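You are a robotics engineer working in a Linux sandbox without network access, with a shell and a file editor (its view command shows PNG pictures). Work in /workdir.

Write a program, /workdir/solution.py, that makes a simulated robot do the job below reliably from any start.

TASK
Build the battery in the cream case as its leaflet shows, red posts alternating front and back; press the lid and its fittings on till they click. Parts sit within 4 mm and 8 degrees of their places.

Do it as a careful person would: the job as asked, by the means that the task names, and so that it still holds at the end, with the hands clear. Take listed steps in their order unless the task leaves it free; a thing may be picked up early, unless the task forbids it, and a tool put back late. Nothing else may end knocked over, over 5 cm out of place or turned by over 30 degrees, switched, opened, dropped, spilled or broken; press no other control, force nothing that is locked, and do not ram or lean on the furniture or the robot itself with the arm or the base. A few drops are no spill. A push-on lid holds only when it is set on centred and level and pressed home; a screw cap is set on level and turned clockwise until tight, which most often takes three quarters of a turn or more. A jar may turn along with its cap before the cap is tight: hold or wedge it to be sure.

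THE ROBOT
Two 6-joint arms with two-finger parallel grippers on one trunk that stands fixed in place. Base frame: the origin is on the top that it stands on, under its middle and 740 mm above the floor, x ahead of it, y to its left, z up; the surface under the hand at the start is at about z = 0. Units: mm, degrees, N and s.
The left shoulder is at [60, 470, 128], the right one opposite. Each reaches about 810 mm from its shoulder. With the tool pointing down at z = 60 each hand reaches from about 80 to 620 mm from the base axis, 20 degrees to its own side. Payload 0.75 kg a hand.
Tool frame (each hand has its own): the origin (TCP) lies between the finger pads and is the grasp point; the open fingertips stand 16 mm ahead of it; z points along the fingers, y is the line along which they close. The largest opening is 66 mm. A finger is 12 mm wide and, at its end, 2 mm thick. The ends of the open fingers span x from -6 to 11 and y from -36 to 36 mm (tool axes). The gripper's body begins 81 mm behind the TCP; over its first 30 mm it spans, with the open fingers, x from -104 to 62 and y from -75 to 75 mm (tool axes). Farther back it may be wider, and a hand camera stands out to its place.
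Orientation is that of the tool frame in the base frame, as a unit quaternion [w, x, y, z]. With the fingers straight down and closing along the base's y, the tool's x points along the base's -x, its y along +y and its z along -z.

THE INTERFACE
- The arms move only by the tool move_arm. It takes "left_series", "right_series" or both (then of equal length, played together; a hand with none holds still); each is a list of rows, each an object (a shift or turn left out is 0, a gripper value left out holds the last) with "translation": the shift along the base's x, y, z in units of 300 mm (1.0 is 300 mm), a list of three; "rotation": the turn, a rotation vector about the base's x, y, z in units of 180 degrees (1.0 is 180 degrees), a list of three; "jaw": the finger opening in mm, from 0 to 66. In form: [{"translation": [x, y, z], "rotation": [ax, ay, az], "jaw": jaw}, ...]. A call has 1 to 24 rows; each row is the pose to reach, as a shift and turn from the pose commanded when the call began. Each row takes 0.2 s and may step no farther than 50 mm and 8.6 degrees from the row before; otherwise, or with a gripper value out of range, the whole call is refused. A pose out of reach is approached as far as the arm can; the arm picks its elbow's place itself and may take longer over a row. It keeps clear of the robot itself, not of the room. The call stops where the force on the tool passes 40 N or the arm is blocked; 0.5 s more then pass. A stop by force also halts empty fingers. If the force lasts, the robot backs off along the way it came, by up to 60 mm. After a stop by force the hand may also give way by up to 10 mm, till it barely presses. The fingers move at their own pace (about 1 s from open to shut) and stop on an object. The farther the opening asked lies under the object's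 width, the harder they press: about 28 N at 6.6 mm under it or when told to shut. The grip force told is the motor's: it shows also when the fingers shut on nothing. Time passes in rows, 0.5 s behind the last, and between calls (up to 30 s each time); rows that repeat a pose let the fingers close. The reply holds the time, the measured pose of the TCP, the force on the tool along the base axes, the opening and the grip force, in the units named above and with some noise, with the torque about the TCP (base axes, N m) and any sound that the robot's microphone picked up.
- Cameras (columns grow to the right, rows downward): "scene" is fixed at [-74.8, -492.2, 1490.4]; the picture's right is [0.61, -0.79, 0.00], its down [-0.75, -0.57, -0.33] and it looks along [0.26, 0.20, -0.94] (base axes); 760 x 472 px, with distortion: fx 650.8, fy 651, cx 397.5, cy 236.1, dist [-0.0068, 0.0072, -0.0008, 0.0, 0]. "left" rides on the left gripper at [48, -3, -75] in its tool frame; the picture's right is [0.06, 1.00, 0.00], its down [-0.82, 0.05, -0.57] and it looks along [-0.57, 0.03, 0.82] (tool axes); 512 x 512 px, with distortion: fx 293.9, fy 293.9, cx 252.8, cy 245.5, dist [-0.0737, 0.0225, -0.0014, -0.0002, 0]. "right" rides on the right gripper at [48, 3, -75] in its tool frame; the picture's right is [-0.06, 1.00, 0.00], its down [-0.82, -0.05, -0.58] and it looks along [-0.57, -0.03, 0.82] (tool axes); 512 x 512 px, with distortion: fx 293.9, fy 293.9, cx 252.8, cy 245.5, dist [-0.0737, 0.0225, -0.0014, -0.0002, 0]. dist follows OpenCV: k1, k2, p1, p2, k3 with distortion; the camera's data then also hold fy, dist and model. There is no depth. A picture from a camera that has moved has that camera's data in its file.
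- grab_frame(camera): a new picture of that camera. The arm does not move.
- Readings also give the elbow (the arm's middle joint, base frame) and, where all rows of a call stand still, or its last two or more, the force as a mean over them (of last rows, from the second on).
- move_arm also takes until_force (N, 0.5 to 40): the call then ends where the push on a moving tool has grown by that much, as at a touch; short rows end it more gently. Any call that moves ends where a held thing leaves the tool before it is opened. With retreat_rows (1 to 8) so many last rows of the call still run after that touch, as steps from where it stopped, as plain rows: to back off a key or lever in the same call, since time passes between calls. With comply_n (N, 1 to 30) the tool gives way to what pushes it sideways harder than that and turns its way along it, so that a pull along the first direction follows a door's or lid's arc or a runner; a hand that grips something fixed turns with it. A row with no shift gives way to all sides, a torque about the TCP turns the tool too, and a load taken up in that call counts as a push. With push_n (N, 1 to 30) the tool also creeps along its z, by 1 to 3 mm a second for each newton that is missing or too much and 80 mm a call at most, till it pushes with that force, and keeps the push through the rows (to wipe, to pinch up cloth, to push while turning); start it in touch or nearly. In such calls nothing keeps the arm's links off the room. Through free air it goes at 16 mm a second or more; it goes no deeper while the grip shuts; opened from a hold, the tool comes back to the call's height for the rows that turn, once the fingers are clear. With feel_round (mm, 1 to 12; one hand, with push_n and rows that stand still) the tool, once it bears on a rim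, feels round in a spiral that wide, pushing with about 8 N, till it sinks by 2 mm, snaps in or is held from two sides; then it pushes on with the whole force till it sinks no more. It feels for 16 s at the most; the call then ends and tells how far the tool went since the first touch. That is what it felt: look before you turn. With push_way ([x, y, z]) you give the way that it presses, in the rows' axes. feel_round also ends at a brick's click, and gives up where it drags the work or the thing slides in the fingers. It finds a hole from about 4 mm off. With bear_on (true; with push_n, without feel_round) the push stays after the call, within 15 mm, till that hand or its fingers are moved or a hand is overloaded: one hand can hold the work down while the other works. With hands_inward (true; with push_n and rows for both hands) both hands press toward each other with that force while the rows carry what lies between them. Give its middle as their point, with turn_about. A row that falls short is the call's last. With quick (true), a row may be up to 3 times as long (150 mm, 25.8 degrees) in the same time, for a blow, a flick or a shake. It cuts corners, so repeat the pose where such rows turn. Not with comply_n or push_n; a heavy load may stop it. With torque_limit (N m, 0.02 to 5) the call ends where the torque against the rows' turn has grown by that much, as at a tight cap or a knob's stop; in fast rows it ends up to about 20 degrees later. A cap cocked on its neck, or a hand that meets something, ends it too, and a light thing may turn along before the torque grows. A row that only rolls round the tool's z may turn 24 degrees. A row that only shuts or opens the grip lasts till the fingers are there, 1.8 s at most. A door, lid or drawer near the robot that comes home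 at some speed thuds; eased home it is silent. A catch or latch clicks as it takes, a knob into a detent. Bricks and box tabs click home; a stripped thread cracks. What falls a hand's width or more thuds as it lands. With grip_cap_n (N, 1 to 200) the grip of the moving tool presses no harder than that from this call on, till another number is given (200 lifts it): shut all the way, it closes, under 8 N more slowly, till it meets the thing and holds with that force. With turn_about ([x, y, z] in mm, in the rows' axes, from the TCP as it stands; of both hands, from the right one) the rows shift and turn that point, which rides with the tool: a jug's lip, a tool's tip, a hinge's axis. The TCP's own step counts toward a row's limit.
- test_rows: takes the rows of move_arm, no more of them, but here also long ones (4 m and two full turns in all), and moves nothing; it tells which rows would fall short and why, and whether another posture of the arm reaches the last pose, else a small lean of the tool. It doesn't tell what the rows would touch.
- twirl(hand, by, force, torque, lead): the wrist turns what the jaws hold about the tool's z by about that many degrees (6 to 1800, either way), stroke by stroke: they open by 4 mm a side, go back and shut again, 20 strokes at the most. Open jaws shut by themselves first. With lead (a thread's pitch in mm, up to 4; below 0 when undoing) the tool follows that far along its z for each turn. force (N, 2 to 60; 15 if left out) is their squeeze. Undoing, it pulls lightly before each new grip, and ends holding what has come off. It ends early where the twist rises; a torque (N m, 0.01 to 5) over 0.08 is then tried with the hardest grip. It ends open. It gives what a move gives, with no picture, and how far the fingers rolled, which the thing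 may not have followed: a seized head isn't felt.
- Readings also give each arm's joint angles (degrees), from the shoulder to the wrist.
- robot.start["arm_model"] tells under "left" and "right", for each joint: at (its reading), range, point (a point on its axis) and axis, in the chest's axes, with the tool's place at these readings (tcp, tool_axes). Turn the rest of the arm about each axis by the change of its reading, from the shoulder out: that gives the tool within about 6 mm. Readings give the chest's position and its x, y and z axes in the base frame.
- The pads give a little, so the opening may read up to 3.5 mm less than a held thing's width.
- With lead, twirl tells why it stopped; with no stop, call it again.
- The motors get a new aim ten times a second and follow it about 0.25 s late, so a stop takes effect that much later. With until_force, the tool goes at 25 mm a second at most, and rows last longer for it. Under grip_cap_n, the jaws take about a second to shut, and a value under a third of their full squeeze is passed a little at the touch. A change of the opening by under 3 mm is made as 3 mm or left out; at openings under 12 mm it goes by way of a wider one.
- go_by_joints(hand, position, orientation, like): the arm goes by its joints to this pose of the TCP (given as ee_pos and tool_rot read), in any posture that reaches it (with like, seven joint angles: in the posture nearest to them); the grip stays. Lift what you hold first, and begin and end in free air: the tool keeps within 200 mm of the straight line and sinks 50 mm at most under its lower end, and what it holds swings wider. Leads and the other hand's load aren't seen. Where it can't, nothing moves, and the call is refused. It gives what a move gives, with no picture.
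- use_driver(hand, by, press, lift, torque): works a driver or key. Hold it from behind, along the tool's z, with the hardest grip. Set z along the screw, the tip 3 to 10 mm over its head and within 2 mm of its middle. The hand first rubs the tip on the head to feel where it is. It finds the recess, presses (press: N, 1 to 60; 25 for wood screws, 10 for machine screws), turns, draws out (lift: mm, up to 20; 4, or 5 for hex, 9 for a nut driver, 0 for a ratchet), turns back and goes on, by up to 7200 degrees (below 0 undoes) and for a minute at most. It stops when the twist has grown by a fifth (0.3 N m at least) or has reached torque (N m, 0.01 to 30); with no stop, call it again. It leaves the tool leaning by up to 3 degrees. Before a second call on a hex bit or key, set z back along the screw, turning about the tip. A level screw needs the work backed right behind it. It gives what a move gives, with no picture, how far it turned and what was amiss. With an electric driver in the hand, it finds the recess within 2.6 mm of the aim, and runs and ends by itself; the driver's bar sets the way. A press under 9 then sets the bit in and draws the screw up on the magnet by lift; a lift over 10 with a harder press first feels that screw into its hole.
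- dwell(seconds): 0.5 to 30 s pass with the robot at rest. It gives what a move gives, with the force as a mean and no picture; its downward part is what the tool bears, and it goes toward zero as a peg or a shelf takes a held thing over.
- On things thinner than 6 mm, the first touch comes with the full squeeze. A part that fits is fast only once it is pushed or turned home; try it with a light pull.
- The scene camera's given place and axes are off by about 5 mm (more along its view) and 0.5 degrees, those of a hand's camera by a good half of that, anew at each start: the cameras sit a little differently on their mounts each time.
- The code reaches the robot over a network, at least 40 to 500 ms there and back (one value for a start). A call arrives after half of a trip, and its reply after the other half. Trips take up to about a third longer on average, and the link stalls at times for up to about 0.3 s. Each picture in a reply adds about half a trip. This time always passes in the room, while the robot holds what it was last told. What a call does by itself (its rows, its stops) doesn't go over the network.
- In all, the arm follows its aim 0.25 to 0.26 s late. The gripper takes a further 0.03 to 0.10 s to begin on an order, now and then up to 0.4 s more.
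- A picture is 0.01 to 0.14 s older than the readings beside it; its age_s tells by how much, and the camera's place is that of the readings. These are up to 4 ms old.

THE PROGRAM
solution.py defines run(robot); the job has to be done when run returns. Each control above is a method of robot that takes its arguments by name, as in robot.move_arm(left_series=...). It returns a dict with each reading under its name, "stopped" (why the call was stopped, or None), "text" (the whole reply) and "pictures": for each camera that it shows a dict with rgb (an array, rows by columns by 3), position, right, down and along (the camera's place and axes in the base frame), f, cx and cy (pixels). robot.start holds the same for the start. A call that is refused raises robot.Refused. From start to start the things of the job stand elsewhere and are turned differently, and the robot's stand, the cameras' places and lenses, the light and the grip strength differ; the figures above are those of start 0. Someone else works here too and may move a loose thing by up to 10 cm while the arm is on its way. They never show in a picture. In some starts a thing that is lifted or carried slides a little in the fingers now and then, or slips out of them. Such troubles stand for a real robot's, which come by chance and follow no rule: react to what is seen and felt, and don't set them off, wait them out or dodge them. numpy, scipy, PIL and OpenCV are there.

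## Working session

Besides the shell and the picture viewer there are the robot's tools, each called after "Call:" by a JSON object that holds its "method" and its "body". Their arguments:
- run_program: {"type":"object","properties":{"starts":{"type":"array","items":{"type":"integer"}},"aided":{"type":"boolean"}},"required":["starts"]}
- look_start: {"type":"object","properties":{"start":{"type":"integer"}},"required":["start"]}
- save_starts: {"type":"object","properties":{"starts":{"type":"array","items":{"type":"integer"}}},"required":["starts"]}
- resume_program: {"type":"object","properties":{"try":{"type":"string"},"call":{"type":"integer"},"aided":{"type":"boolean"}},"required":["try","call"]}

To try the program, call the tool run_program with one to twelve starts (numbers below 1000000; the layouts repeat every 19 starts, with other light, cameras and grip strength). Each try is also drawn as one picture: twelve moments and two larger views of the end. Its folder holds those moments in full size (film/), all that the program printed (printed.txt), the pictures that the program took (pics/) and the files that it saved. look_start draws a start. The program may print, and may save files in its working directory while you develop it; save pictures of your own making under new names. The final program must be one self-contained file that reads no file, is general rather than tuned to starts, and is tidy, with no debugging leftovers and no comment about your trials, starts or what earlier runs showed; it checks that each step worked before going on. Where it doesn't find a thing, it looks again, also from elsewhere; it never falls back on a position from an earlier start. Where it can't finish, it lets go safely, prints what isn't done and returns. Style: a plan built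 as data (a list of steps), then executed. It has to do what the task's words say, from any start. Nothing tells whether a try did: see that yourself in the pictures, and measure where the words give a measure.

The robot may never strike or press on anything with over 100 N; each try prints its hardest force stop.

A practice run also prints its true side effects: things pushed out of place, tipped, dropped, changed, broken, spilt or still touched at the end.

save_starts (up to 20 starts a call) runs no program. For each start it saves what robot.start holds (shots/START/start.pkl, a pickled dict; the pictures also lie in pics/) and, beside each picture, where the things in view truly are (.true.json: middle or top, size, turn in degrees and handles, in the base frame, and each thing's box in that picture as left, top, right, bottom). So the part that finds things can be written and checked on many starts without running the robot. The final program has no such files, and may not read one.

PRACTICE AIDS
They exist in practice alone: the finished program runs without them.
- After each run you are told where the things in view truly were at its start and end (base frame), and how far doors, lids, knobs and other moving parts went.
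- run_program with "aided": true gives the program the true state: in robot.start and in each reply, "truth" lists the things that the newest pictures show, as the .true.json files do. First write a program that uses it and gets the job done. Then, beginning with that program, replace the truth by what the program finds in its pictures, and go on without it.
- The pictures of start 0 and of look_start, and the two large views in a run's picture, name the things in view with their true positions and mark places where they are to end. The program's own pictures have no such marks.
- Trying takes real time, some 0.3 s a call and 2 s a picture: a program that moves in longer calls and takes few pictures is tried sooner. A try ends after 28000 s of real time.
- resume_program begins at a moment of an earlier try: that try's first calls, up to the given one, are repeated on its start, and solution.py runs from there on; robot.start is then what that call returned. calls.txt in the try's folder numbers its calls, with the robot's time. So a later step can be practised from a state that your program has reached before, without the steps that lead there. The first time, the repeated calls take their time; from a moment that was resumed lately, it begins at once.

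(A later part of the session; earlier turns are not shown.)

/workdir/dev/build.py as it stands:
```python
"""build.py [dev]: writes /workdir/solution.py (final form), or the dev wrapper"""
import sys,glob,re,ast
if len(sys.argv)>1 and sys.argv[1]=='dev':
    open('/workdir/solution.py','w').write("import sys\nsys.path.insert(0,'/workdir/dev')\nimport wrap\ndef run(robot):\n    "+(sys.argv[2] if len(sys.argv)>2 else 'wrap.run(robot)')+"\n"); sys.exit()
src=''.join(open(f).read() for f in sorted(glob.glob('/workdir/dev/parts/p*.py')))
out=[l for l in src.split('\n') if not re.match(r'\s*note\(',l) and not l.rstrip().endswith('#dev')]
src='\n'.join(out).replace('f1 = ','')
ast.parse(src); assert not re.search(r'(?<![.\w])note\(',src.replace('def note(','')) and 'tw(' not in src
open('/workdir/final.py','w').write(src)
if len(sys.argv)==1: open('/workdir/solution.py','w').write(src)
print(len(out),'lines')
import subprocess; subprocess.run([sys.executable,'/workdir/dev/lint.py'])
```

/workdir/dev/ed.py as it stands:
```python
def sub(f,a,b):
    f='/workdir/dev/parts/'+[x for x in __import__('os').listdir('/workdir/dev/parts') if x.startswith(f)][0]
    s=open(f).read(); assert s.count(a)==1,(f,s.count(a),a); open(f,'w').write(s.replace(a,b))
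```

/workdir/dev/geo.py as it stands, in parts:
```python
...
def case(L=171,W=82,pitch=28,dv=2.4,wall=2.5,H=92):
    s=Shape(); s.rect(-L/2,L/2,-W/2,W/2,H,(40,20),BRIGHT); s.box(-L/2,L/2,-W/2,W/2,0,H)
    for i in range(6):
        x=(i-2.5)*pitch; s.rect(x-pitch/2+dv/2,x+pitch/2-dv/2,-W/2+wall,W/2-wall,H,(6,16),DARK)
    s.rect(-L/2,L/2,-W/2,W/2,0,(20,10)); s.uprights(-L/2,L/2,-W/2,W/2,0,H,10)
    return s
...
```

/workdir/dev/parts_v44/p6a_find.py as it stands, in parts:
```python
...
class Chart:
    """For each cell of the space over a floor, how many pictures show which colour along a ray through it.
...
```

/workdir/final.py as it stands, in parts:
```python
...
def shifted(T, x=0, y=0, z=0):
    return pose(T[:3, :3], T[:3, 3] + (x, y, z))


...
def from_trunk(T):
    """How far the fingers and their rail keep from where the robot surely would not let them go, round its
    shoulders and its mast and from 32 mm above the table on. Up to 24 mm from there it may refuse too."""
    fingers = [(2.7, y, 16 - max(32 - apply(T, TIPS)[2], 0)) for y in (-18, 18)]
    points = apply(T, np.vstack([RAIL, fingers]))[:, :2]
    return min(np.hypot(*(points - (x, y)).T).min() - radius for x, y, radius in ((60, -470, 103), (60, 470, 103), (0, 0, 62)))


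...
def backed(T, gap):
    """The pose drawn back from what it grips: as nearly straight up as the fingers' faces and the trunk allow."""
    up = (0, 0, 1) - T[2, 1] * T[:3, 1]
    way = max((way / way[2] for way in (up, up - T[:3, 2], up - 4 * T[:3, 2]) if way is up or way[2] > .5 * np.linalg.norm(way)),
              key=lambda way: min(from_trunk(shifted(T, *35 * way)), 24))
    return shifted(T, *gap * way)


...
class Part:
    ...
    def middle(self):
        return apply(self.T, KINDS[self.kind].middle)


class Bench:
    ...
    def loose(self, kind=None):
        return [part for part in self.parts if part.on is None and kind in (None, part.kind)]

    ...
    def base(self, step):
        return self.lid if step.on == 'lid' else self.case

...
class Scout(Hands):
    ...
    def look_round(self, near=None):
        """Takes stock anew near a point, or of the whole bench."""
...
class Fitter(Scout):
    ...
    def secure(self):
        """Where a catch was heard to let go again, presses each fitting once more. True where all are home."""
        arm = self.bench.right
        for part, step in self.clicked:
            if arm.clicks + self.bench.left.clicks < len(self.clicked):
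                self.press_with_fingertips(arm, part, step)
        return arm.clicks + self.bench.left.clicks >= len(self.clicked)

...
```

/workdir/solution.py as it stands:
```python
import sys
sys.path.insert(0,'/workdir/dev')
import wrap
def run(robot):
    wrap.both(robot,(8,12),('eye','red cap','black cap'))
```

View /tmp/a.png

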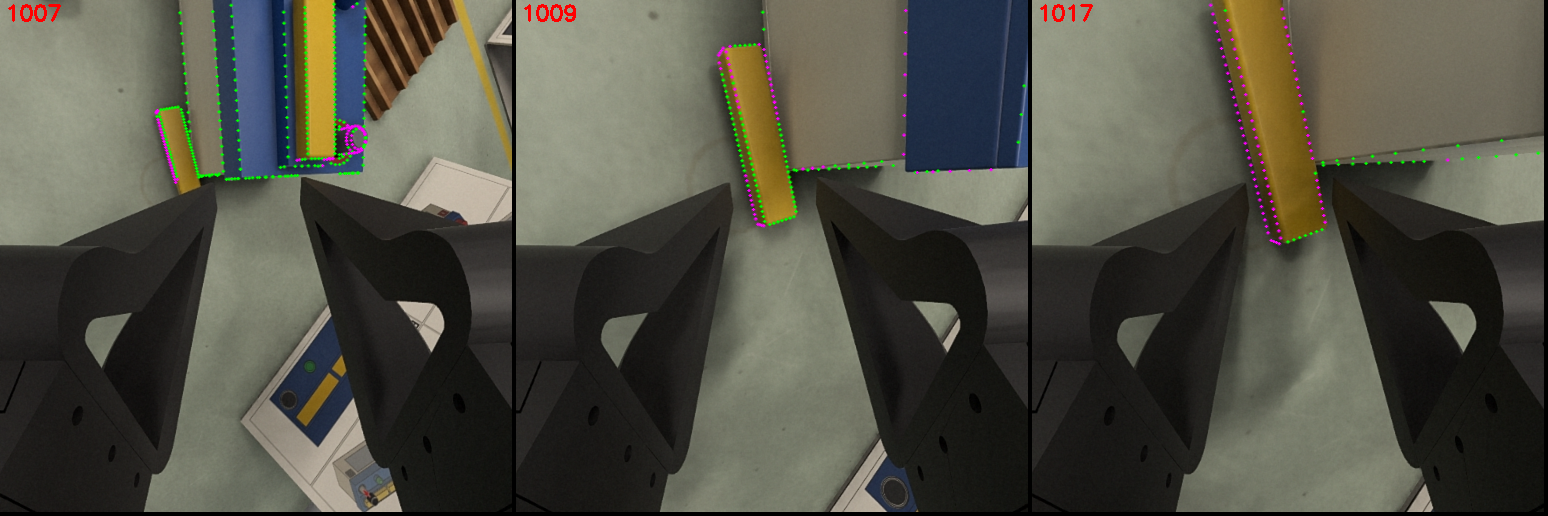

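```bash
cd /workdir/dev; cp -r parts parts_v47; python3 - <<'E'
from ed import sub
sub('p3',"return SHOULDER[self.hand][1] + 300 * np.sin(q[1]) * np.sin(q[0]) - 70 - self.wall",
 "return SHOULDER[self.hand][1] + (300 * np.sin(q[1]) - 44) * np.sin(q[0]) - 60 * abs(np.cos(q[0])) - self.wall")
sub('p7',"""                up = shifted(arm.tool, z=gap) if load and from_trunk(shifted(arm.tool, z=gap)) > 24 else backed(arm.tool, gap)
""","""                plumb = shifted(arm.tool, z=gap)
                up = plumb if load and abs(plumb[2, 1]) < .15 and from_trunk(plumb) > 24 else backed(arm.tool, gap)
""")
sub('p9',"""            if part.seat is None or np.hypot(*(part.T - base.T @ part.seat)[:2, 3]) > 25:
                raise
""","""            if not self.may_have_dropped_in(part, step):
                raise
""")
sub('p9',"""    def fit(self, step):""","""    def may_have_dropped_in(self, part, step):
        \"\"\"Whether a part left the fingers over its seat; a small one, close over it.\"\"\"
        if part.seat is None:
            return False
        x, y, z = (part.T - self.bench.base(step).T @ part.seat)[:3, 3]
        return np.hypot(x, y) < 25 and (z < step.depth + 12 or not KINDS[part.kind].small)

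    def fit(self, step):""")
sub('p9',"> (.36 if doubt else .26)","> (.26 if not doubt else .6 if part.kind == 'link' else .36)")
sub('p9','''        """Frees the hands and finds what has gone astray; afresh, it looks over the whole bench."""''','''        """Frees the hands, presses home what has come loose and finds what has gone astray; afresh, it looks
        over the whole bench."""''')
sub('p9',"""        if afresh:
            self.look_round()""","""        self.secure()
        if afresh:
            self.look_round()""")
sub('p9',"len(troubles) < 10","len(troubles) < 12")
sub('p8',"""        x, y, _ = bench.case.middle
        top = [Chart(views, self.mats, x - 140, x + 140, y - 140, y + 140, 115 if bench.lid.on else 92)] if on_case else []
        finds = [find for floor in [chart] + top for""","""        tops = [(*bench.case.middle[:2], 115 if bench.lid.on else 92)] * on_case
        tops += [(*lid.middle[:2], 27) for lid in bench.loose('lid') if on_case and whole and not lid.lost]
        floors = [chart] + [Chart(views, self.mats, x - 140, x + 140, y - 140, y + 140, z) for x, y, z in tops]
        finds = [find for floor in floors for""")
E
sed -n 1,150p parts/p6a_find.py; cat m1.py
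```

```text
# ---------------------------------------------------------------- finding things in pictures

def level_grid(x0, x1, y0, y1, z, cell):
    """Points of a level plane; rows run along y, columns along x."""
    x, y = np.meshgrid(np.arange(x0, x1, cell), np.arange(y0, y1, cell))
    return np.stack([x, y, 0 * x + z], -1).astype(np.float32)


def rim_template(yaw, scale, cell):
    half = int(104 / cell)
    x, y, _ = np.moveaxis(level_grid(-half * cell, (half + 1) * cell, -half * cell, (half + 1) * cell, 0, cell) @ rz(np.radians(yaw)), -1, 0) / scale
    across = np.minimum(abs(abs(x)[..., None] - (0, 28, 56, 84)).min(2), abs(abs(y) - 39.5))
    outside = np.maximum(abs(x) - 84, abs(y) - 39.5).clip(0)
    lines = np.exp(-.5 * (np.maximum(across, outside) / 3) ** 2)
    near = outside < 8
    lines = (lines - lines[near].mean()) * near
    return (lines / abs(lines).sum()).astype(np.float32)


def find_case(view, cell=2.5):
    """The open case in one picture, by the bright lines of its rim; either end may be taken for +."""
    x, y, _ = view.on_level([(253, 140)], 92)[0]
    grid = level_grid(x - 260, x + 260, y - 260, y + 260, 92, cell)
    pixels = view.pixels(grid)
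    white = np.log(sample(cv2.GaussianBlur(view.rgb.min(2), (0, 0), .8), pixels) + 20)
    ridges = cv2.morphologyEx(white, cv2.MORPH_TOPHAT, cv2.getStructuringElement(cv2.MORPH_ELLIPSE, (5, 5)))
    ridges = (ridges / (ridges + .15) * view.shows(pixels)).astype(np.float32)
    peaks = []
    for yaw in range(0, 180, 4):
        for scale in (.95, 1, 1.05):
            match = cv2.filter2D(ridges, -1, rim_template(yaw, scale, cell), borderType=cv2.BORDER_CONSTANT)
            peaks.append((match.max(), match.argmax(), yaw, scale))
    best, tried = Fit(np.eye(4), None, 0, 0), []
    doubt = carried(spread((2.5, 2.5, 6), (3, 3, 1.5)), place(z=92))
    for _, index, yaw, scale in sorted(peaks, reverse=True):
        rim = view.T[:3, 3] + (grid.reshape(-1, 3)[index] - view.T[:3, 3]) / scale
        if best.score > .7 or len(tried) == 4:
            break
        if all(np.linalg.norm(rim - other) > 14 for other in tried):
            tried.append(rim)
            fit = locate([view], KINDS['case'].shape, place(*rim - (0, 0, 92), yaw), doubt, good=.72)
            for fit in [fit] + [refine([view], KINDS['case'].shape, fit.T @ place(x), doubt) for x in (-28, 28)]:
                best = fit if fit.evidence > best.evidence and fit.count > 150 else best
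    return best


def sight_case(view, guess):
    """The open case near a guess or anywhere else in the picture. A fit that is off by one cell also looks fair."""
    shape, doubt = KINDS['case'].shape, carried(spread(3, 1.2), place(z=92))
    fit = locate([view], shape, guess, doubt, good=.7, searches=1)
    fit = max([fit] + [refine([view], shape, fit.T @ place(x), doubt) for x in (-28, 28)], key=lambda fit: fit.evidence)
    if fit.score < .78:
        fit = max(fit, find_case(view), key=lambda fit: fit.evidence)
    return fit if fit.T[:3, 0] @ guess[:3, 0] > 0 else Fit(fit.T @ place(yaw=180), fit.covariance, fit.score, fit.count)


def label_side(views, T):
    """Above 0 where the case's blue label and red + are on the side -y of T, below 0 where they are on the other."""
    def patch(xs, zs):
        return np.array([(x, -40.8, z) for x in xs for z in zs])
    patches = patch(range(-40, 41, 5), (24, 30, 36, 57)), patch((-76, -62), (60, 74)), patch(range(-40, 41, 10), (64, 84))
    evidence = 0
    for way, face in ((1, T), (-1, T @ place(yaw=180))):
        found = []
        for view in views:
            eye, pixels = apply(inv(face), view.T[:3, 3]), [view.pixels(apply(face, points)) for points in patches]
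            if -eye[1] - 41 > .2 * np.linalg.norm(eye) and view.shows(np.vstack(pixels)).all():
                label, plus, plain = (np.log(sample(view.rgb, at) + 10).mean(0) for at in pixels)
                found.append((label - plain) @ BLUE + (plus - plain) @ RED)
        if found:
            evidence += way * (max(found) - .18)
    return evidence


# Each colour as its lead in green and in blue over the mat's, in logarithms of the camera's values.
SHADES = {'mat': [(0, 0)], 'wood': [(-.05, -.5), (-.03, -.25)], 'cream': [(-.04, -.045)], 'lead': [(-.065, .055)], 'dark': [],
          'red': [(-.46, -.72), (-.3, -.42)], 'yellow': [(.3, -.85), (.17, -.55)], 'blue': [(-.11, .62), (-.1, .42)],
          'green': [(.3, .13), (.19, .08)]}
COLOURS = list(SHADES)


def chroma(view):
    logs = np.log(cv2.GaussianBlur(view.rgb.astype(np.float32), (0, 0), 1.) + 4)
    return logs @ np.float32([GREEN, BLUE, BRIGHT * .577]).T


def mat_colour(views):
    """The commonest colour of the bench, in the pictures of one camera."""
    grid, found = level_grid(100, 500, -560, 400, 0, 8).reshape(-1, 3), []
    for view in views:
        pixels = view.pixels(grid)
        found.append(sample(chroma(view), pixels)[view.shows(pixels), :2])
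    counts, green, blue = np.histogram2d(*np.vstack(found).T, bins=120, range=((-.3, .3), (-.3, .3)))
    i, j = np.unravel_index(cv2.GaussianBlur(counts, (0, 0), 2).argmax(), counts.shape)
    return np.array([green[i], blue[j]]) + .0025


def colour_labels(view, mat):
    """The index in COLOURS of each pixel; one more than the last where the fingers are."""
    values = chroma(view) - np.float32([*mat, 0])
    shades = [(index, shade) for index, name in enumerate(COLOURS) for shade in SHADES[name]]
    nearest = np.argmin([(values[..., 0] - g) ** 2 + (values[..., 1] - b) ** 2 for _, (g, b) in shades], 0)
    labels = np.uint8([index for index, _ in shades])[nearest]
    light = values[..., 2]
    usual = np.percentile(light[view.masked == 0], 65)
    labels[(light < usual - 1.25) & np.isin(labels, [COLOURS.index(name) for name in ('mat', 'cream', 'lead')])] = COLOURS.index('dark')
    labels[view.masked > 0] = len(COLOURS)
    return labels


def red_share(view, mat, T):
    """How much of the collar that is to be red on a pack at T is red in the picture."""
    collar = [(6 * np.cos(a), 6 * np.sin(a) - POST_Y, 86) for a in np.arange(0, 6.2, .4)]
    return sample(np.uint8(colour_labels(view, mat) == COLOURS.index('red')), view.pixels(apply(T, collar))).mean()


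class Chart:
    """For each cell of the space over a floor, how many pictures show which colour along a ray through it.
    A cell within a part shows that part's colour from everywhere; one through which the mat is seen is empty."""

    CELL, LAYER = 2., 6.

    def __init__(self, views, mats, x0=-40, x1=640, y0=-760, y1=420, level=0):
        self.views, self.level, self.origin = views, level, np.array([x0, y0, self.LAYER / 2])
        blocks = level_grid(x0 + 1.5 * self.CELL, x1, y0 + 1.5 * self.CELL, y1, level, 4 * self.CELL)
        self.votes = np.zeros((19, 4 * blocks.shape[0], 4 * blocks.shape[1], len(COLOURS)), np.uint8)
        self.floor = level_grid(x0, x0 + self.CELL * self.votes.shape[2], y0, y0 + self.CELL * self.votes.shape[1], level, self.CELL)
        one_hot = np.eye(len(COLOURS) + 1, len(COLOURS), dtype=np.uint8)
        for view in views:
            if view.labels is None:
                view.labels = colour_labels(view, mats[view.hand])
            near = np.linalg.norm(blocks - view.T[:3, 3], axis=2) < 540
            left, top, wide, high = cv2.boundingRect(near.astype(np.uint8))
            window = blocks[top:top + high, left:left + wide]
            for layer, votes in enumerate(self.votes if wide else ()):
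                pixels = view.pixels(window + (0, 0, (layer + .5) * self.LAYER)).clip(-500, 1000).astype(np.float32)
                seen = cv2.remap(view.labels, cv2.resize(pixels, None, fx=4, fy=4), None, cv2.INTER_NEAREST, borderValue=len(COLOURS))
                votes[4 * top:4 * (top + high), 4 * left:4 * (left + wide)] += one_hot.take(seen, 0)

    def count(self, colours, layers=slice(None)):
        return sum(self.votes[layers, ..., COLOURS.index(name)] for name in colours)

    def share(self, colours):
        """How surely each cell is filled with one of these colours, from 0 to 1."""
        pro, ground, total = (self.count(names).astype(np.float32) for names in (colours, ('mat', 'wood'), COLOURS))
        return pro / (.7 * pro + 1.2 * ground + .3 * total + .4)

    def cells(self, x, y, z):
"""replays the first survey of runs; lists candidates with joint and per-view scores"""
from show import *
import lab
def survey(run):
    n,F=pickle.load(open('../runs/%s/ck00.pkl'%run,'rb')); V=views(run)
    last=[int(l.split()[0]) for l in open('../runs/%s/notes.txt'%run) if ' label ' in l][0]
    vs=[v for n,v in V.items() if 4<n<=last]
    for v in vs:
        m=(F.bench.left if v.hand=='left' else F.bench.right).model
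        v.q=backward(v.hand,camera_pose(v.picture)@inv(m.mount)); v.T=m.tool(v.q)@m.eye
    K=[(p.kind,p.T) for p in F.bench.parts[1:] if p.T is not None]
    for p in F.bench.parts[1:]: p.T,p.lost=None,True
    return F,vs,K
if __name__=='__main__':
    fit0=lab.Bench.fit; out=[]
    for run in sys.argv[1:]:
        F,vs,K=survey(run); K.append(('red cap',place(462.7,41.5))); rows=[]; S={}
        def fit(self,part,T,views,mm,good=.5):
            f=fit0(self,part,T,views,mm,good); o=self.neighbours(f.T,views,part)
            g=[refine([v],part.shape,f.T,spread(1.5,.01),o,widths=(2,1.5,1)) for v in views]
            S[round(f.score,2),f.count]=(sum(x.score*x.count for x in g)/max(sum(x.count for x in g),1),f.T); return f
        def note(*a):
            if a[0]=='   find':
                _,kind,merit,score,count,_=a; own,T=S[score,count]; m=KINDS[kind].middle
                d=min([np.linalg.norm(apply(T,m)-apply(U,m))+abs(tilt_of(T)-tilt_of(U))/2 for k,U in K if k==kind]+[99])
                rows.append((run[-2:],kind,merit,score,round(own,2),count,round(tilt_of(T)),round(d),F.bench.is_taken(kind,T)))
        lab.Bench.fit=fit; lab.note=note; t=time.time(); F.take_stock(vs,True); print(run,round(time.time()-t),len(rows),[p.kind for p in F.bench.parts if p.lost]); out+=rows
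    pickle.dump(out,open('/tmp/m1_%s.pkl'%sys.argv[1],'wb'))
```

```bash
cd /workdir/dev; python3 build.py keep; wc -l /workdir/final.py; df -h /workdir | tail -1; ls /workdir/runs | tail -5
```

```text
unused local plan_tow step
2377 lines
2376 /workdir/final.py
/dev/vda        252G   38G   44G  47% /
047_start114
047_start115
047_start116
047_start117
047_start119
```

```bash
cd /workdir/dev; rm -rf ../runs/04[3-7]*/pics; python3 build.py dev; cat ../solution.py; sed -n 1,520p ../final.py
```

```text
import sys
sys.path.insert(0,'/workdir/dev')
import wrap
def run(robot):
    wrap.run(robot)
import functools
import heapq
import itertools

import cv2
import numpy as np
from scipy.spatial.transform import Rotation


# ---------------------------------------------------------------- rigid motions

def rx(a):
    c, s = np.cos(a), np.sin(a)
    return np.array([[1, 0, 0], [0, c, -s], [0, s, c]])


def ry(a):
    c, s = np.cos(a), np.sin(a)
    return np.array([[c, 0, s], [0, 1, 0], [-s, 0, c]])


def rz(a):
    c, s = np.cos(a), np.sin(a)
    return np.array([[c, -s, 0], [s, c, 0], [0, 0, 1]])


def pose(R=None, p=(0, 0, 0)):
    T = np.eye(4)
    T[:3, 3] = p
    if R is not None:
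        T[:3, :3] = R
    return T


def place(x=0, y=0, z=0, yaw=0):
    return pose(rz(np.radians(yaw)), (x, y, z))


def inv(T):
    return pose(T[:3, :3].T, -T[:3, :3].T @ T[:3, 3])


def apply(T, points):
    return np.asarray(points) @ T[:3, :3].T + T[:3, 3]


def twist(v):
    return pose(Rotation.from_rotvec(v[3:]).as_matrix(), v[:3])


def untwist(T):
    return np.r_[T[:3, 3], Rotation.from_matrix(T[:3, :3]).as_rotvec()]


def adjoint(T):
    R, (x, y, z) = T[:3, :3], T[:3, 3]
    return np.block([[R, np.array([[0, -z, y], [z, 0, -x], [-y, x, 0]]) @ R], [np.zeros((3, 3)), R]])


def shifted(T, x=0, y=0, z=0):
    return pose(T[:3, :3], T[:3, 3] + (x, y, z))


def between(A, B, share):
    turn = Rotation.from_matrix(B[:3, :3] @ A[:3, :3].T).as_rotvec()
    return pose(Rotation.from_rotvec(turn * share).as_matrix() @ A[:3, :3],
                A[:3, 3] + share * (B[:3, 3] - A[:3, 3]))


def apart(A, B):
    """Distance (mm) and angle (degrees) between two poses."""
    v = untwist(inv(A) @ B)
    return np.linalg.norm(v[:3]), np.degrees(np.linalg.norm(v[3:]))


def yaw_of(T):
    return np.degrees(np.arctan2(T[1, 0], T[0, 0]))


def tilt_of(T):
    return np.degrees(np.arccos(np.clip(T[2, 2], -1, 1)))


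def spread(mm, degrees):
    """Covariance of a pose from its deviations along and about its own axes."""
    return np.diag(np.r_[np.broadcast_to(mm, 3), np.radians(np.broadcast_to(degrees, 3))] ** 2)


def carried(covariance, T):
    """A covariance given in the frame T, as seen from outside that frame."""
    return adjoint(T) @ covariance @ adjoint(T).T


def pointing(yaw=0, lean=0):
    """Tool axes: fingers down, turned by yaw, then leaning about the line along which they close."""
    return rz(np.radians(yaw)) @ ry(-np.radians(lean)) @ np.diag([-1., 1, -1])


# ---------------------------------------------------------------- the arms' kinematics

SHOULDER = {'left': np.array([60, 470, 128.]), 'right': np.array([60, -470, 128.])}
BONES = [(0, 0, 0), (0, 0, 0), (59.55, 0, 300), (0, 0, 300), (0, 0, 0), (0, 0, 0)]
HINGES = [rz, ry, ry, rz, ry, rz]
AXES = (2, 1, 1, 2, 1, 2)
SOFTNESS = np.radians([.25, .28, .28, .6, .6, 0])  # turn of each joint under 1 N m
HAND_LENGTH = 199.75
LOWEST = np.radians([-170, -100, 48, -100, 15, -171])
HIGHEST = np.radians([170, 67, 170, 100, 123, 171])


def forward(hand, q):
    upper = rz(q[0]) @ ry(q[1])
    fore = upper @ ry(q[2])
    R = fore @ rz(q[3]) @ ry(q[4]) @ rz(q[5])
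    return pose(R, SHOULDER[hand] + upper @ BONES[2] + fore @ BONES[3] + R[:, 2] * HAND_LENGTH)


def backward(hand, T):
    """Joint angles, elbow up, for a tool pose; beyond reach, those of the stretched arm."""
    wrist = T[:3, 3] - HAND_LENGTH * T[:3, 2] - SHOULDER[hand]
    a, b, crank = np.hypot(BONES[2][0], BONES[2][2]), BONES[3][2], np.arctan2(BONES[2][0], BONES[2][2])
    bend = np.arccos(np.clip((wrist @ wrist - a * a - b * b) / (2 * a * b), -1, 1))
    q0 = np.arctan2(wrist[1], wrist[0])
    q1 = np.arctan2(np.hypot(*wrist[:2]), wrist[2]) - np.arctan2(b * np.sin(bend), a + b * np.cos(bend)) - crank
    M = (rz(q0) @ ry(q1 + bend + crank)).T @ T[:3, :3]
    return np.array([q0, q1, bend + crank, np.arctan2(M[1, 2], M[0, 2]),
                     np.arccos(np.clip(M[2, 2], -1, 1)), np.arctan2(M[2, 1], -M[2, 0])])


def read_pose(reply, hand):
    w, x, y, z = reply[hand + '_tool_rot']
    return pose(Rotation.from_quat([x, y, z, w]).as_matrix(), reply[hand + '_ee_pos'])


def camera_pose(picture):
    u, _, vt = np.linalg.svd(np.array([picture['right'], picture['down'], picture['along']], float).T)
    return pose(u @ vt, picture['position'])


class Calibration:
    """Where tool and camera truly are: a small rigid error before each joint and in the camera's mount."""

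    def __init__(self, hand, start):
        self.hand = hand
        self.mount = inv(read_pose(start, hand)) @ camera_pose(start['pictures'][hand])
        self.forget()

    def forget(self):
        prior = np.tile([.3, .3, .3, .1, .1, .1], (7, 1))
        prior[0, :5] = 3, 3, 1.5, .3, .3
        prior[1, 3] = .3
        prior[range(6), (5, 4, 4, 5, 4, 5)] = 1.2, .7, .7, 3, 2, 3
        prior[6] = 3, 3, 4, .3, .3, .3
        prior[:, 3:] = np.radians(prior[:, 3:])
        self.covariance = np.diag(prior.ravel() ** 2)
        self.adopt(np.zeros(42))

    def adopt(self, errors):
        self.errors = errors
        self.steps = [pose(p=BONES[j]) @ twist(errors[6 * j:6 * j + 6]) for j in range(6)]
        self.eye = self.mount @ twist(errors[36:])

    def chain(self, q):
        T, frames = pose(p=SHOULDER[self.hand]), []
        for step, hinge, angle in zip(self.steps, HINGES, q):
            frames.append(T @ step)
            T = frames[-1] @ pose(hinge(angle))
        tool = T @ pose(p=(0, 0, HAND_LENGTH))
        return tool, frames + [tool @ self.eye]

    def tool(self, q):
        return self.chain(q)[0]

    def joints(self, T):
        """The joint readings at which the tool truly is at T."""
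        q = backward(self.hand, T)
        for _ in range(4):
            q = backward(self.hand, T @ inv(self.tool(q)) @ forward(self.hand, q))
        return q

    def sensitivity(self, q, T):
        """How the seen pose of a thing at T changes with the errors."""
        return np.hstack([adjoint(inv(T) @ frame) for frame in self.chain(q)[1]])

    def solve(self, prior, sightings, guess, doubt):
        """Fits the errors and one thing's pose to its sightings: joints, pose in the camera, covariance."""
        errors, covariance = prior
        firm = np.linalg.inv(np.block([[covariance, np.zeros((42, 6))], [np.zeros((6, 42)), doubt]]))
        T = guess
        for round_ in range(8):
            H, b = firm.copy(), -firm @ np.r_[self.errors - errors, untwist(inv(guess) @ T)]
            misfits = []
            for q, seen, covariance in sightings:
                e = untwist(inv(T) @ self.tool(q) @ self.eye @ seen)
                J = np.c_[self.sensitivity(q, T), -np.eye(6)]
                weight = np.linalg.inv(covariance)
                misfits.append(e @ weight @ e)
                weight = weight / (1 + misfits[-1] / (12 * 8 ** max(0, 4 - round_)))
                H += J.T @ weight @ J
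                b -= J.T @ weight @ e
            step = np.linalg.solve(H, b)
            self.adopt(self.errors + step[:42])
            T = T @ twist(step[42:])
        self.covariance = np.linalg.inv(H)[:42, :42]
        return T, np.array(misfits)


# ---------------------------------------------------------------- shapes, as solids and as edges to be seen

ANY = np.zeros(3)
BRIGHT = np.array([.577, .577, .577])
RED = np.array([.816, -.408, -.408])
GREEN = np.array([-.408, .816, -.408])
BLUE = np.array([-.707, 0, .707])


class Shape:
    """Boxes and upright cylinders, with edge points: place, tangent, outward, colour inside less outside.
    The tint is that colour step along the silhouette; level edges are rounded with a radius."""

    def __init__(self, tint=ANY, radius=0.):
        self.tint, self.radius = tint, radius
        self.boxes, self.cylinders, self.flanks, self.edges = [], [], [], []

    def edge(self, points, tangent, outward, hue):
        self.edges.append(np.hstack(np.broadcast_arrays(points, tangent, outward, hue)))

    def line(self, a, b, outward, gap, hue=ANY):
        a, b = np.array(a, float), np.array(b, float)
        length = np.linalg.norm(b - a)
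        share = np.linspace(0, 1, max(int(length / gap), 2) + 2)[1:-1, None]
        self.edge(a + share * (b - a), (b - a) / length, outward, hue)

    def frame(self, x0, x1, y0, y1, z, gap, hue=ANY):
        for x, y, side in ((x0, y0, -1), (x1, y1, 1)):
            self.line((x0, y, z), (x1, y, z), (0, side, 0), gap, hue)
            self.line((x, y0, z), (x, y1, z), (side, 0, 0), gap, hue)

    def ring(self, x, y, z, r, count, hue=ANY):
        a = (np.arange(count) + .5) * 2 * np.pi / count
        outward = np.c_[np.cos(a), np.sin(a), 0 * a]
        self.edge(outward * r + (x, y, z), np.c_[-np.sin(a), np.cos(a), 0 * a], outward, hue)

    def box(self, x0, x1, y0, y1, z0, z1, gap=None, top=ANY, foot=True):
        self.boxes.append(((x0, y0, z0), (x1, y1, z1)))
        if gap:
            self.frame(x0, x1, y0, y1, z1, gap, top)
            if foot:
                self.frame(x0, x1, y0, y1, z0, gap)
            for x in (x0, x1):
                for y in (y0, y1):
                    self.line((x, y, z0), (x, y, z1), (x - (x0 + x1) / 2, y - (y0 + y1) / 2, 0), gap)

    def cylinder(self, x, y, r, z0, z1, count=0, top=True, foot=False):
        self.cylinders.append((x, y, r, z0, z1))
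        if count:
            self.flanks.append((x, y, r, z0, z1, max(2, int(count * (z1 - z0) / (7 * r)))))
            for z, shown in ((z0, foot), (z1, top)):
                if shown:
                    self.ring(x, y, z, r, count)

    def distance(self, points):
        """How far each point lies outside the solids; below 0 within."""
        gaps = []
        if self.boxes:
            B = np.array(self.boxes, float)
            gaps.append(np.maximum(B[:, 0] - points[:, None], points[:, None] - B[:, 1]))
        if self.cylinders:
            C, z = np.array(self.cylinders, float), points[:, 2:]
            side = np.linalg.norm(points[:, None, :2] - C[:, :2], axis=2) - C[:, 2]
            gaps.append(np.stack([side, np.maximum(C[:, 3] - z, z - C[:, 4]), side * 0 - 1e3], 2))
        gaps = np.concatenate(gaps, 1)
        return (np.linalg.norm(gaps.clip(0), axis=2) + gaps.max(2).clip(None, 0)).min(1)

    def edge_points(self, eye):
        rows = list(self.edges)
        for x, y, r, z0, z1, count in self.flanks:
            distance = np.hypot(eye[0] - x, eye[1] - y)
            if distance > 1.5 * r:
                for a in np.arctan2(eye[1] - y, eye[0] - x) + np.arccos(r / distance) * np.array([-1, 1]):
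                    row = np.tile([x + r * np.cos(a), y + r * np.sin(a), 0, 0, 0, 1, np.cos(a), np.sin(a), 0, 0, 0, 0], (count, 1))
                    row[:, 2] = np.linspace(z0, z1, count + 2)[1:-1]
                    rows.append(row)
        return np.vstack(rows)

    def hides(self, eye, points, grow=-.2, reach=1.):
        """Whether a solid lies on the ray from the eye to each point (farther, with a reach over 1)."""
        D = points - eye
        D = np.where(abs(D) < 1e-9, 1e-9, D)
        hidden = np.zeros(len(points), bool)
        if self.boxes:
            B = np.array(self.boxes, float)
            a, b = (B[:, 0] - grow - eye) / D[:, None], (B[:, 1] + grow - eye) / D[:, None]
            enter, leave = np.minimum(a, b).max(2), np.maximum(a, b).min(2)
            hidden |= ((enter < leave) & (enter < reach) & (leave > 0)).any(1)
        if self.cylinders:
            C = np.array(self.cylinders, float)
            e = eye[:2] - C[:, :2]
            A, B = (D[:, :2] ** 2).sum(1)[:, None], D[:, :2] @ e.T
            square = B * B - A * ((e * e).sum(1) - (C[:, 2] + grow) ** 2)
            root = np.sqrt(np.maximum(square, 0))
            a, b = (C[:, 3] - grow - eye[2]) / D[:, 2:], (C[:, 4] + grow - eye[2]) / D[:, 2:]
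            enter = np.maximum((-B - root) / A, np.minimum(a, b))
            leave = np.minimum((root - B) / A, np.maximum(a, b))
            hidden |= ((square > 0) & (enter < leave) & (enter < reach) & (leave > 0)).any(1)
        return hidden


# A finger in sections along the tool's z: z, x from, x to, and its inner and outer y beyond half the opening.
FINGER = [(16, -3, 8.5, 0, 2), (0, -9, 14, 1.5, 11), (-20, -17, 20, 3.5, 19), (-45, -26, 30, 6, 26), (-62, -26, 30, 7, 26)]


class View:
    """A picture with its lens and the camera's true pose."""

    def __init__(self, picture, T):
        self.T, self.q, self.hand, self.labels = T, None, None, None
        self.rgb = picture['rgb']
        self.size = np.array(self.rgb.shape[1::-1])
        self.focal = np.array([picture['f'], picture.get('fy', picture['f'])])
        self.centre = np.array([picture['cx'], picture['cy']])
        self.lens = np.array(picture['dist'], float)
        self.masked = np.zeros(self.rgb.shape[:2], np.uint8)

    def project(self, points):
        """Pixels of points given in the camera's frame."""
        z = np.maximum(points[..., 2], 1.)
        x, y = points[..., 0] / z, points[..., 1] / z
        r = np.minimum(x * x + y * y, 4)
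        k1, k2, p1, p2, k3 = self.lens
        gain = 1 + r * (k1 + r * (k2 + r * k3))
        return self.centre + self.focal * np.stack([x * gain + 2 * p1 * x * y + p2 * (r + 2 * x * x),
                                                    y * gain + p1 * (r + 2 * y * y) + 2 * p2 * x * y], -1)

    def pixels(self, points):
        return self.project(apply(inv(self.T), points))

    def rays(self, pixels):
        K = np.array([[self.focal[0], 0, self.centre[0]], [0, self.focal[1], self.centre[1]], [0, 0, 1]])
        flat = cv2.undistortPoints(np.array(pixels, float).reshape(-1, 1, 2), K, self.lens).reshape(-1, 2)
        return np.c_[flat, np.ones(len(flat))] @ self.T[:3, :3].T

    def on_level(self, pixels, z):
        rays = self.rays(pixels)
        return self.T[:3, 3] + rays * (z - self.T[2, 3]) / np.minimum(rays[:, 2:], -.05)

    def shows(self, pixels):
        u, v = np.moveaxis(np.clip(np.round(pixels), 0, self.size - 1).astype(int), -1, 0)
        return (pixels > 3).all(-1) & (pixels < self.size - 4).all(-1) & (self.masked[v, u] == 0)

    def mask_fingers(self, eye, width, margin):
        for side in (-1, 1):
            for pair in zip(FINGER, FINGER[1:]):
                corners = [(x, side * (width / 2 + y), z) for z, x0, x1, y0, y1 in pair for x in (x0, x1) for y in (y0, y1)]
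                corners = apply(inv(eye), corners)
                pixels = self.project(corners) if corners[:, 2].min() > 25 else self.centre + .9 * self.focal * corners[:, :2] / np.maximum(corners[:, 2:], 3)
                cv2.fillConvexPoly(self.masked, cv2.convexHull(np.round(pixels).astype(np.int32)), 1)
        self.masked = cv2.dilate(self.masked, cv2.getStructuringElement(cv2.MORPH_ELLIPSE, (2 * margin + 1,) * 2))


def sample(image, pixels):
    grid = pixels.reshape(len(pixels), -1, 2).astype(np.float32)
    found = cv2.remap(image, grid[..., 0], grid[..., 1], cv2.INTER_LINEAR, borderMode=cv2.BORDER_REPLICATE)
    return found.reshape(pixels.shape[:-1] + image.shape[2:]).astype(np.float32)


# ---------------------------------------------------------------- fitting a shape to pictures

def outline(view, shape, T, others=()):
    """The edge points that the view should show: places, pixels, outward normals and colour steps."""
    seen = inv(view.T) @ T
    eye = inv(seen)[:3, 3]
    rows = shape.edge_points(eye)
    points = apply(seen, rows[:, :3])
    rows = rows[(points[:, 2] > 20) & view.shows(view.project(points))]
    rows = rows[~shape.hides(eye, rows[:, :3])]
    for other, where in others:
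        relative = inv(where) @ T
        rows = rows[~other.hides(apply(relative, eye), apply(relative, rows[:, :3]), grow=.7)]
    ray = rows[:, :3] - eye
    across = np.cross(ray / np.linalg.norm(ray, axis=1, keepdims=True), rows[:, 3:6])
    length = np.linalg.norm(across, axis=1)
    rows, across = rows[length > .2], (across / (length[:, None] + 1e-9))[length > .2]
    places, hues = rows[:, :3], rows[:, 9:]
    across *= np.where((across * rows[:, 6:9]).sum(1) < 0, -1, 1)[:, None]
    before, behind = (shape.hides(eye, places + step * across, grow=0, reach=9.) for step in (.4, -.4))
    rim = (before != behind) & ~hues.any(1)
    hues = np.where(rim[:, None], shape.tint, hues)
    across[rim & before] *= -1
    places = places + across * (shape.radius * rim * (1 - np.hypot(*across[:, :2].T) - abs(across[:, 2])))[:, None]
    pixels = view.project(apply(seen, places))
    along = view.project(apply(seen, places + .1 * rows[:, 3:6])) - pixels
    normals = np.c_[along[:, 1], -along[:, 0]] / (np.linalg.norm(along, axis=1, keepdims=True) + 1e-12)
    normals *= np.sign(((view.project(apply(seen, places + .1 * across)) - pixels) * normals).sum(1))[:, None]
    return places, pixels, normals, hues


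def nearest_steps(view, pixels, normals, hues, width):
    """For each edge point, how far along its normal the picture has a fitting step, and how clear that is."""
    offsets = np.arange(-int(2 * width) - 2, int(2 * width) + 2.1, .5)
    grid = pixels[:, None] + offsets[:, None] * normals[:, None]
    along = np.c_[-normals[:, 1], normals[:, 0]][:, None]
    colours = cv2.GaussianBlur(sum(sample(view.rgb, grid + k * along) for k in (-1, 0, 1)) / 3, (7, 1), 1.2)
    steps = (colours[:, :-4] - colours[:, 4:]) / 2
    strength = np.where(hues.any(1)[:, None], (steps * hues[:, None]).sum(2), np.linalg.norm(steps, axis=2))
    a, b, c = strength[:, :-2], strength[:, 1:-1], strength[:, 2:]
    contrast = np.maximum(b, 0) / (colours[:, 3:-3].mean(2) + 30)
    merit = ((b >= a) & (b > c) & (contrast > .012)) * contrast / (contrast + .05) * np.exp(-.5 * (offsets[3:-3] / width) ** 2)
    best = np.arange(len(merit)), merit.argmax(1)
    a, b, c, contrast = a[best], b[best], c[best], contrast[best]
    return (offsets[3:-3][best[1]] + .25 * (a - c) / np.minimum(a - 2 * b + c, -1e-6),
            (merit[best] > 0) * contrast / (contrast + .03))


class Fit:
    def __init__(self, T, covariance, score, count):
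        self.T, self.covariance, self.score, self.count = T, covariance, score, count
        self.evidence = (score - .35) * count


def refine(views, shape, guess, doubt, others=(), start=None, widths=(3, 2, 1.5, 1, 1)):
    """Draws the shape onto the edges of the pictures. The score is the share of its edges that were found."""
    T, firm = guess if start is None else start, np.linalg.inv(doubt)
    for width in widths:
        found = []
        for view in views:
            places, pixels, normals, hues = outline(view, shape, T, others)
            if len(places):
                seen = inv(view.T) @ T
                slope = np.stack([((view.project(apply(seen, places + .01 * axis)) - pixels) * normals).sum(1) / .01
                                  for axis in np.eye(3)], 1)
                found.append(np.column_stack([slope, np.cross(places, slope), *nearest_steps(view, pixels, normals, hues, width)]))
        if sum(map(len, found)) < 8:
            return Fit(guess, doubt, 0, 0)
        found = np.vstack(found)
        J, offset, clear = found[:, :6], found[:, 6], found[:, 7]
        step, pull = np.zeros(6), firm @ untwist(inv(guess) @ T)
        for _ in range(3):
            weight = clear / (1 + ((offset - J @ step) / (.6 * width)) ** 2) ** 2
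            H = J.T @ (weight[:, None] * J) + firm
            step = np.linalg.solve(H, J.T @ (weight * offset) - pull)
        T = T @ twist(step)
    return Fit(T, np.linalg.inv(H), (clear * (abs(offset - J @ step) < 1)).mean(), len(found))


def search(views, shape, guess, doubt, others=(), tries=1200, seed=0):
    """Tries many poses around a guess, coarse to fine, and gives the one whose edges lie best."""
    rng, edges = np.random.default_rng(seed), []
    for view in views:
        places, _, normals, hues = outline(view, shape, guess, others)
        chosen = rng.permutation(len(places))[:int(140 / len(views) ** .6)]
        if len(chosen) >= 8:
            edges.append((view, places[chosen], normals[chosen].astype(np.float32), hues[chosen].astype(np.float32)))
    root, middle, scatter, best = np.linalg.cholesky(doubt), np.zeros(6), np.eye(6), np.zeros((1, 6))
    for blur in (3, 2, 1.5, 1) if edges else ():
        draws = middle + rng.standard_normal((tries, 6)) @ scatter.T
        draws[0] = middle
        moves, steps = draws @ root.T, []
        turns = Rotation.from_rotvec(moves[:, 3:]).as_matrix().transpose(0, 2, 1)
        for view, places, normals, hues in edges:
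            image = cv2.GaussianBlur(view.rgb.astype(np.float32), (0, 0), blur)
            scale = blur / 8 / (image @ np.full((3, 1), 1 / 3, np.float32) + 30)
            pixels = view.project(apply(inv(view.T) @ guess, places @ turns + moves[:, None, :3]).astype(np.float32))
            du, dv = (sample(cv2.Sobel(image, -1, *order) * scale, pixels) for order in ((1, 0), (0, 1)))
            inward = -du * normals[:, :1] - dv * normals[:, 1:]
            askew = np.linalg.norm(dv * normals[:, :1] - du * normals[:, 1:], axis=2)
            steps.append(np.where(hues.any(1), (inward * hues).sum(2) - .3 * askew, np.linalg.norm(inward, axis=2) - askew).clip(0))
        steps = np.hstack(steps)
        best = draws[np.argsort(.004 * (draws ** 2).sum(1) - (steps / (steps + .06)).mean(1))[:15]]
        middle = best[:3].mean(0)
        scatter = np.linalg.cholesky(.04 * (best - middle).T @ (best - middle) + .03 * scatter @ scatter.T + 1e-6 * np.eye(6))
    return guess @ twist(root @ best[0])


def locate(views, shape, guess, doubt, others=(), good=.6, searches=2, widths=(3, 2, 1.5, 1, 1)):
    """Refines a guess and, while that fits badly, searches around it."""
    best = refine(views, shape, guess, doubt, others, widths=widths)
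    for seed in range(searches):
        if best.score >= good:
            break
        start = search(views[-4:], shape, guess, doubt, others, seed=seed)
        best = max(best, refine(views, shape, guess, doubt, others, start), key=lambda fit: fit.score)
    return best


# ---------------------------------------------------------------- moving an arm

LIGHT = np.array([1, 0, 0, 1, 1, 1], bool)  # the joints that bear little weight
SHAKE = np.radians([.6, -.6, .5, -.5, .4, -.4, .3, -.3, .2, -.2, 0])


class Trouble(Exception):
    """A step did not go as meant."""


class Arm:
    """One arm, moved between true poses. Its aim leads the joints by their sag and their friction."""

    def __init__(self, robot, hand):
        self.robot, self.hand = robot, hand
        self.model = Calibration(hand, robot.start)
        self.trim, self.shaken = np.zeros(6), np.zeros(6, bool)
        self.load, self.squeeze = 0., 200
        self.wall = -575
        self.clicks = 0
        self.note(robot.start)
        self.aim, self.adrift = self.q, True

    def note(self, reply):
        self.reply = reply
        self.q = backward(self.hand, read_pose(reply, self.hand))
        self.width = reply[self.hand + '_width']
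        self.listen(reply)

    def listen(self, reply):
        """Counts the catches that were heard to take, less those that let go again."""
        heard = str(reply.get('heard'))
        self.clicks += heard.count('snap') + heard.count('click') - heard.count('pop')

    @property
```

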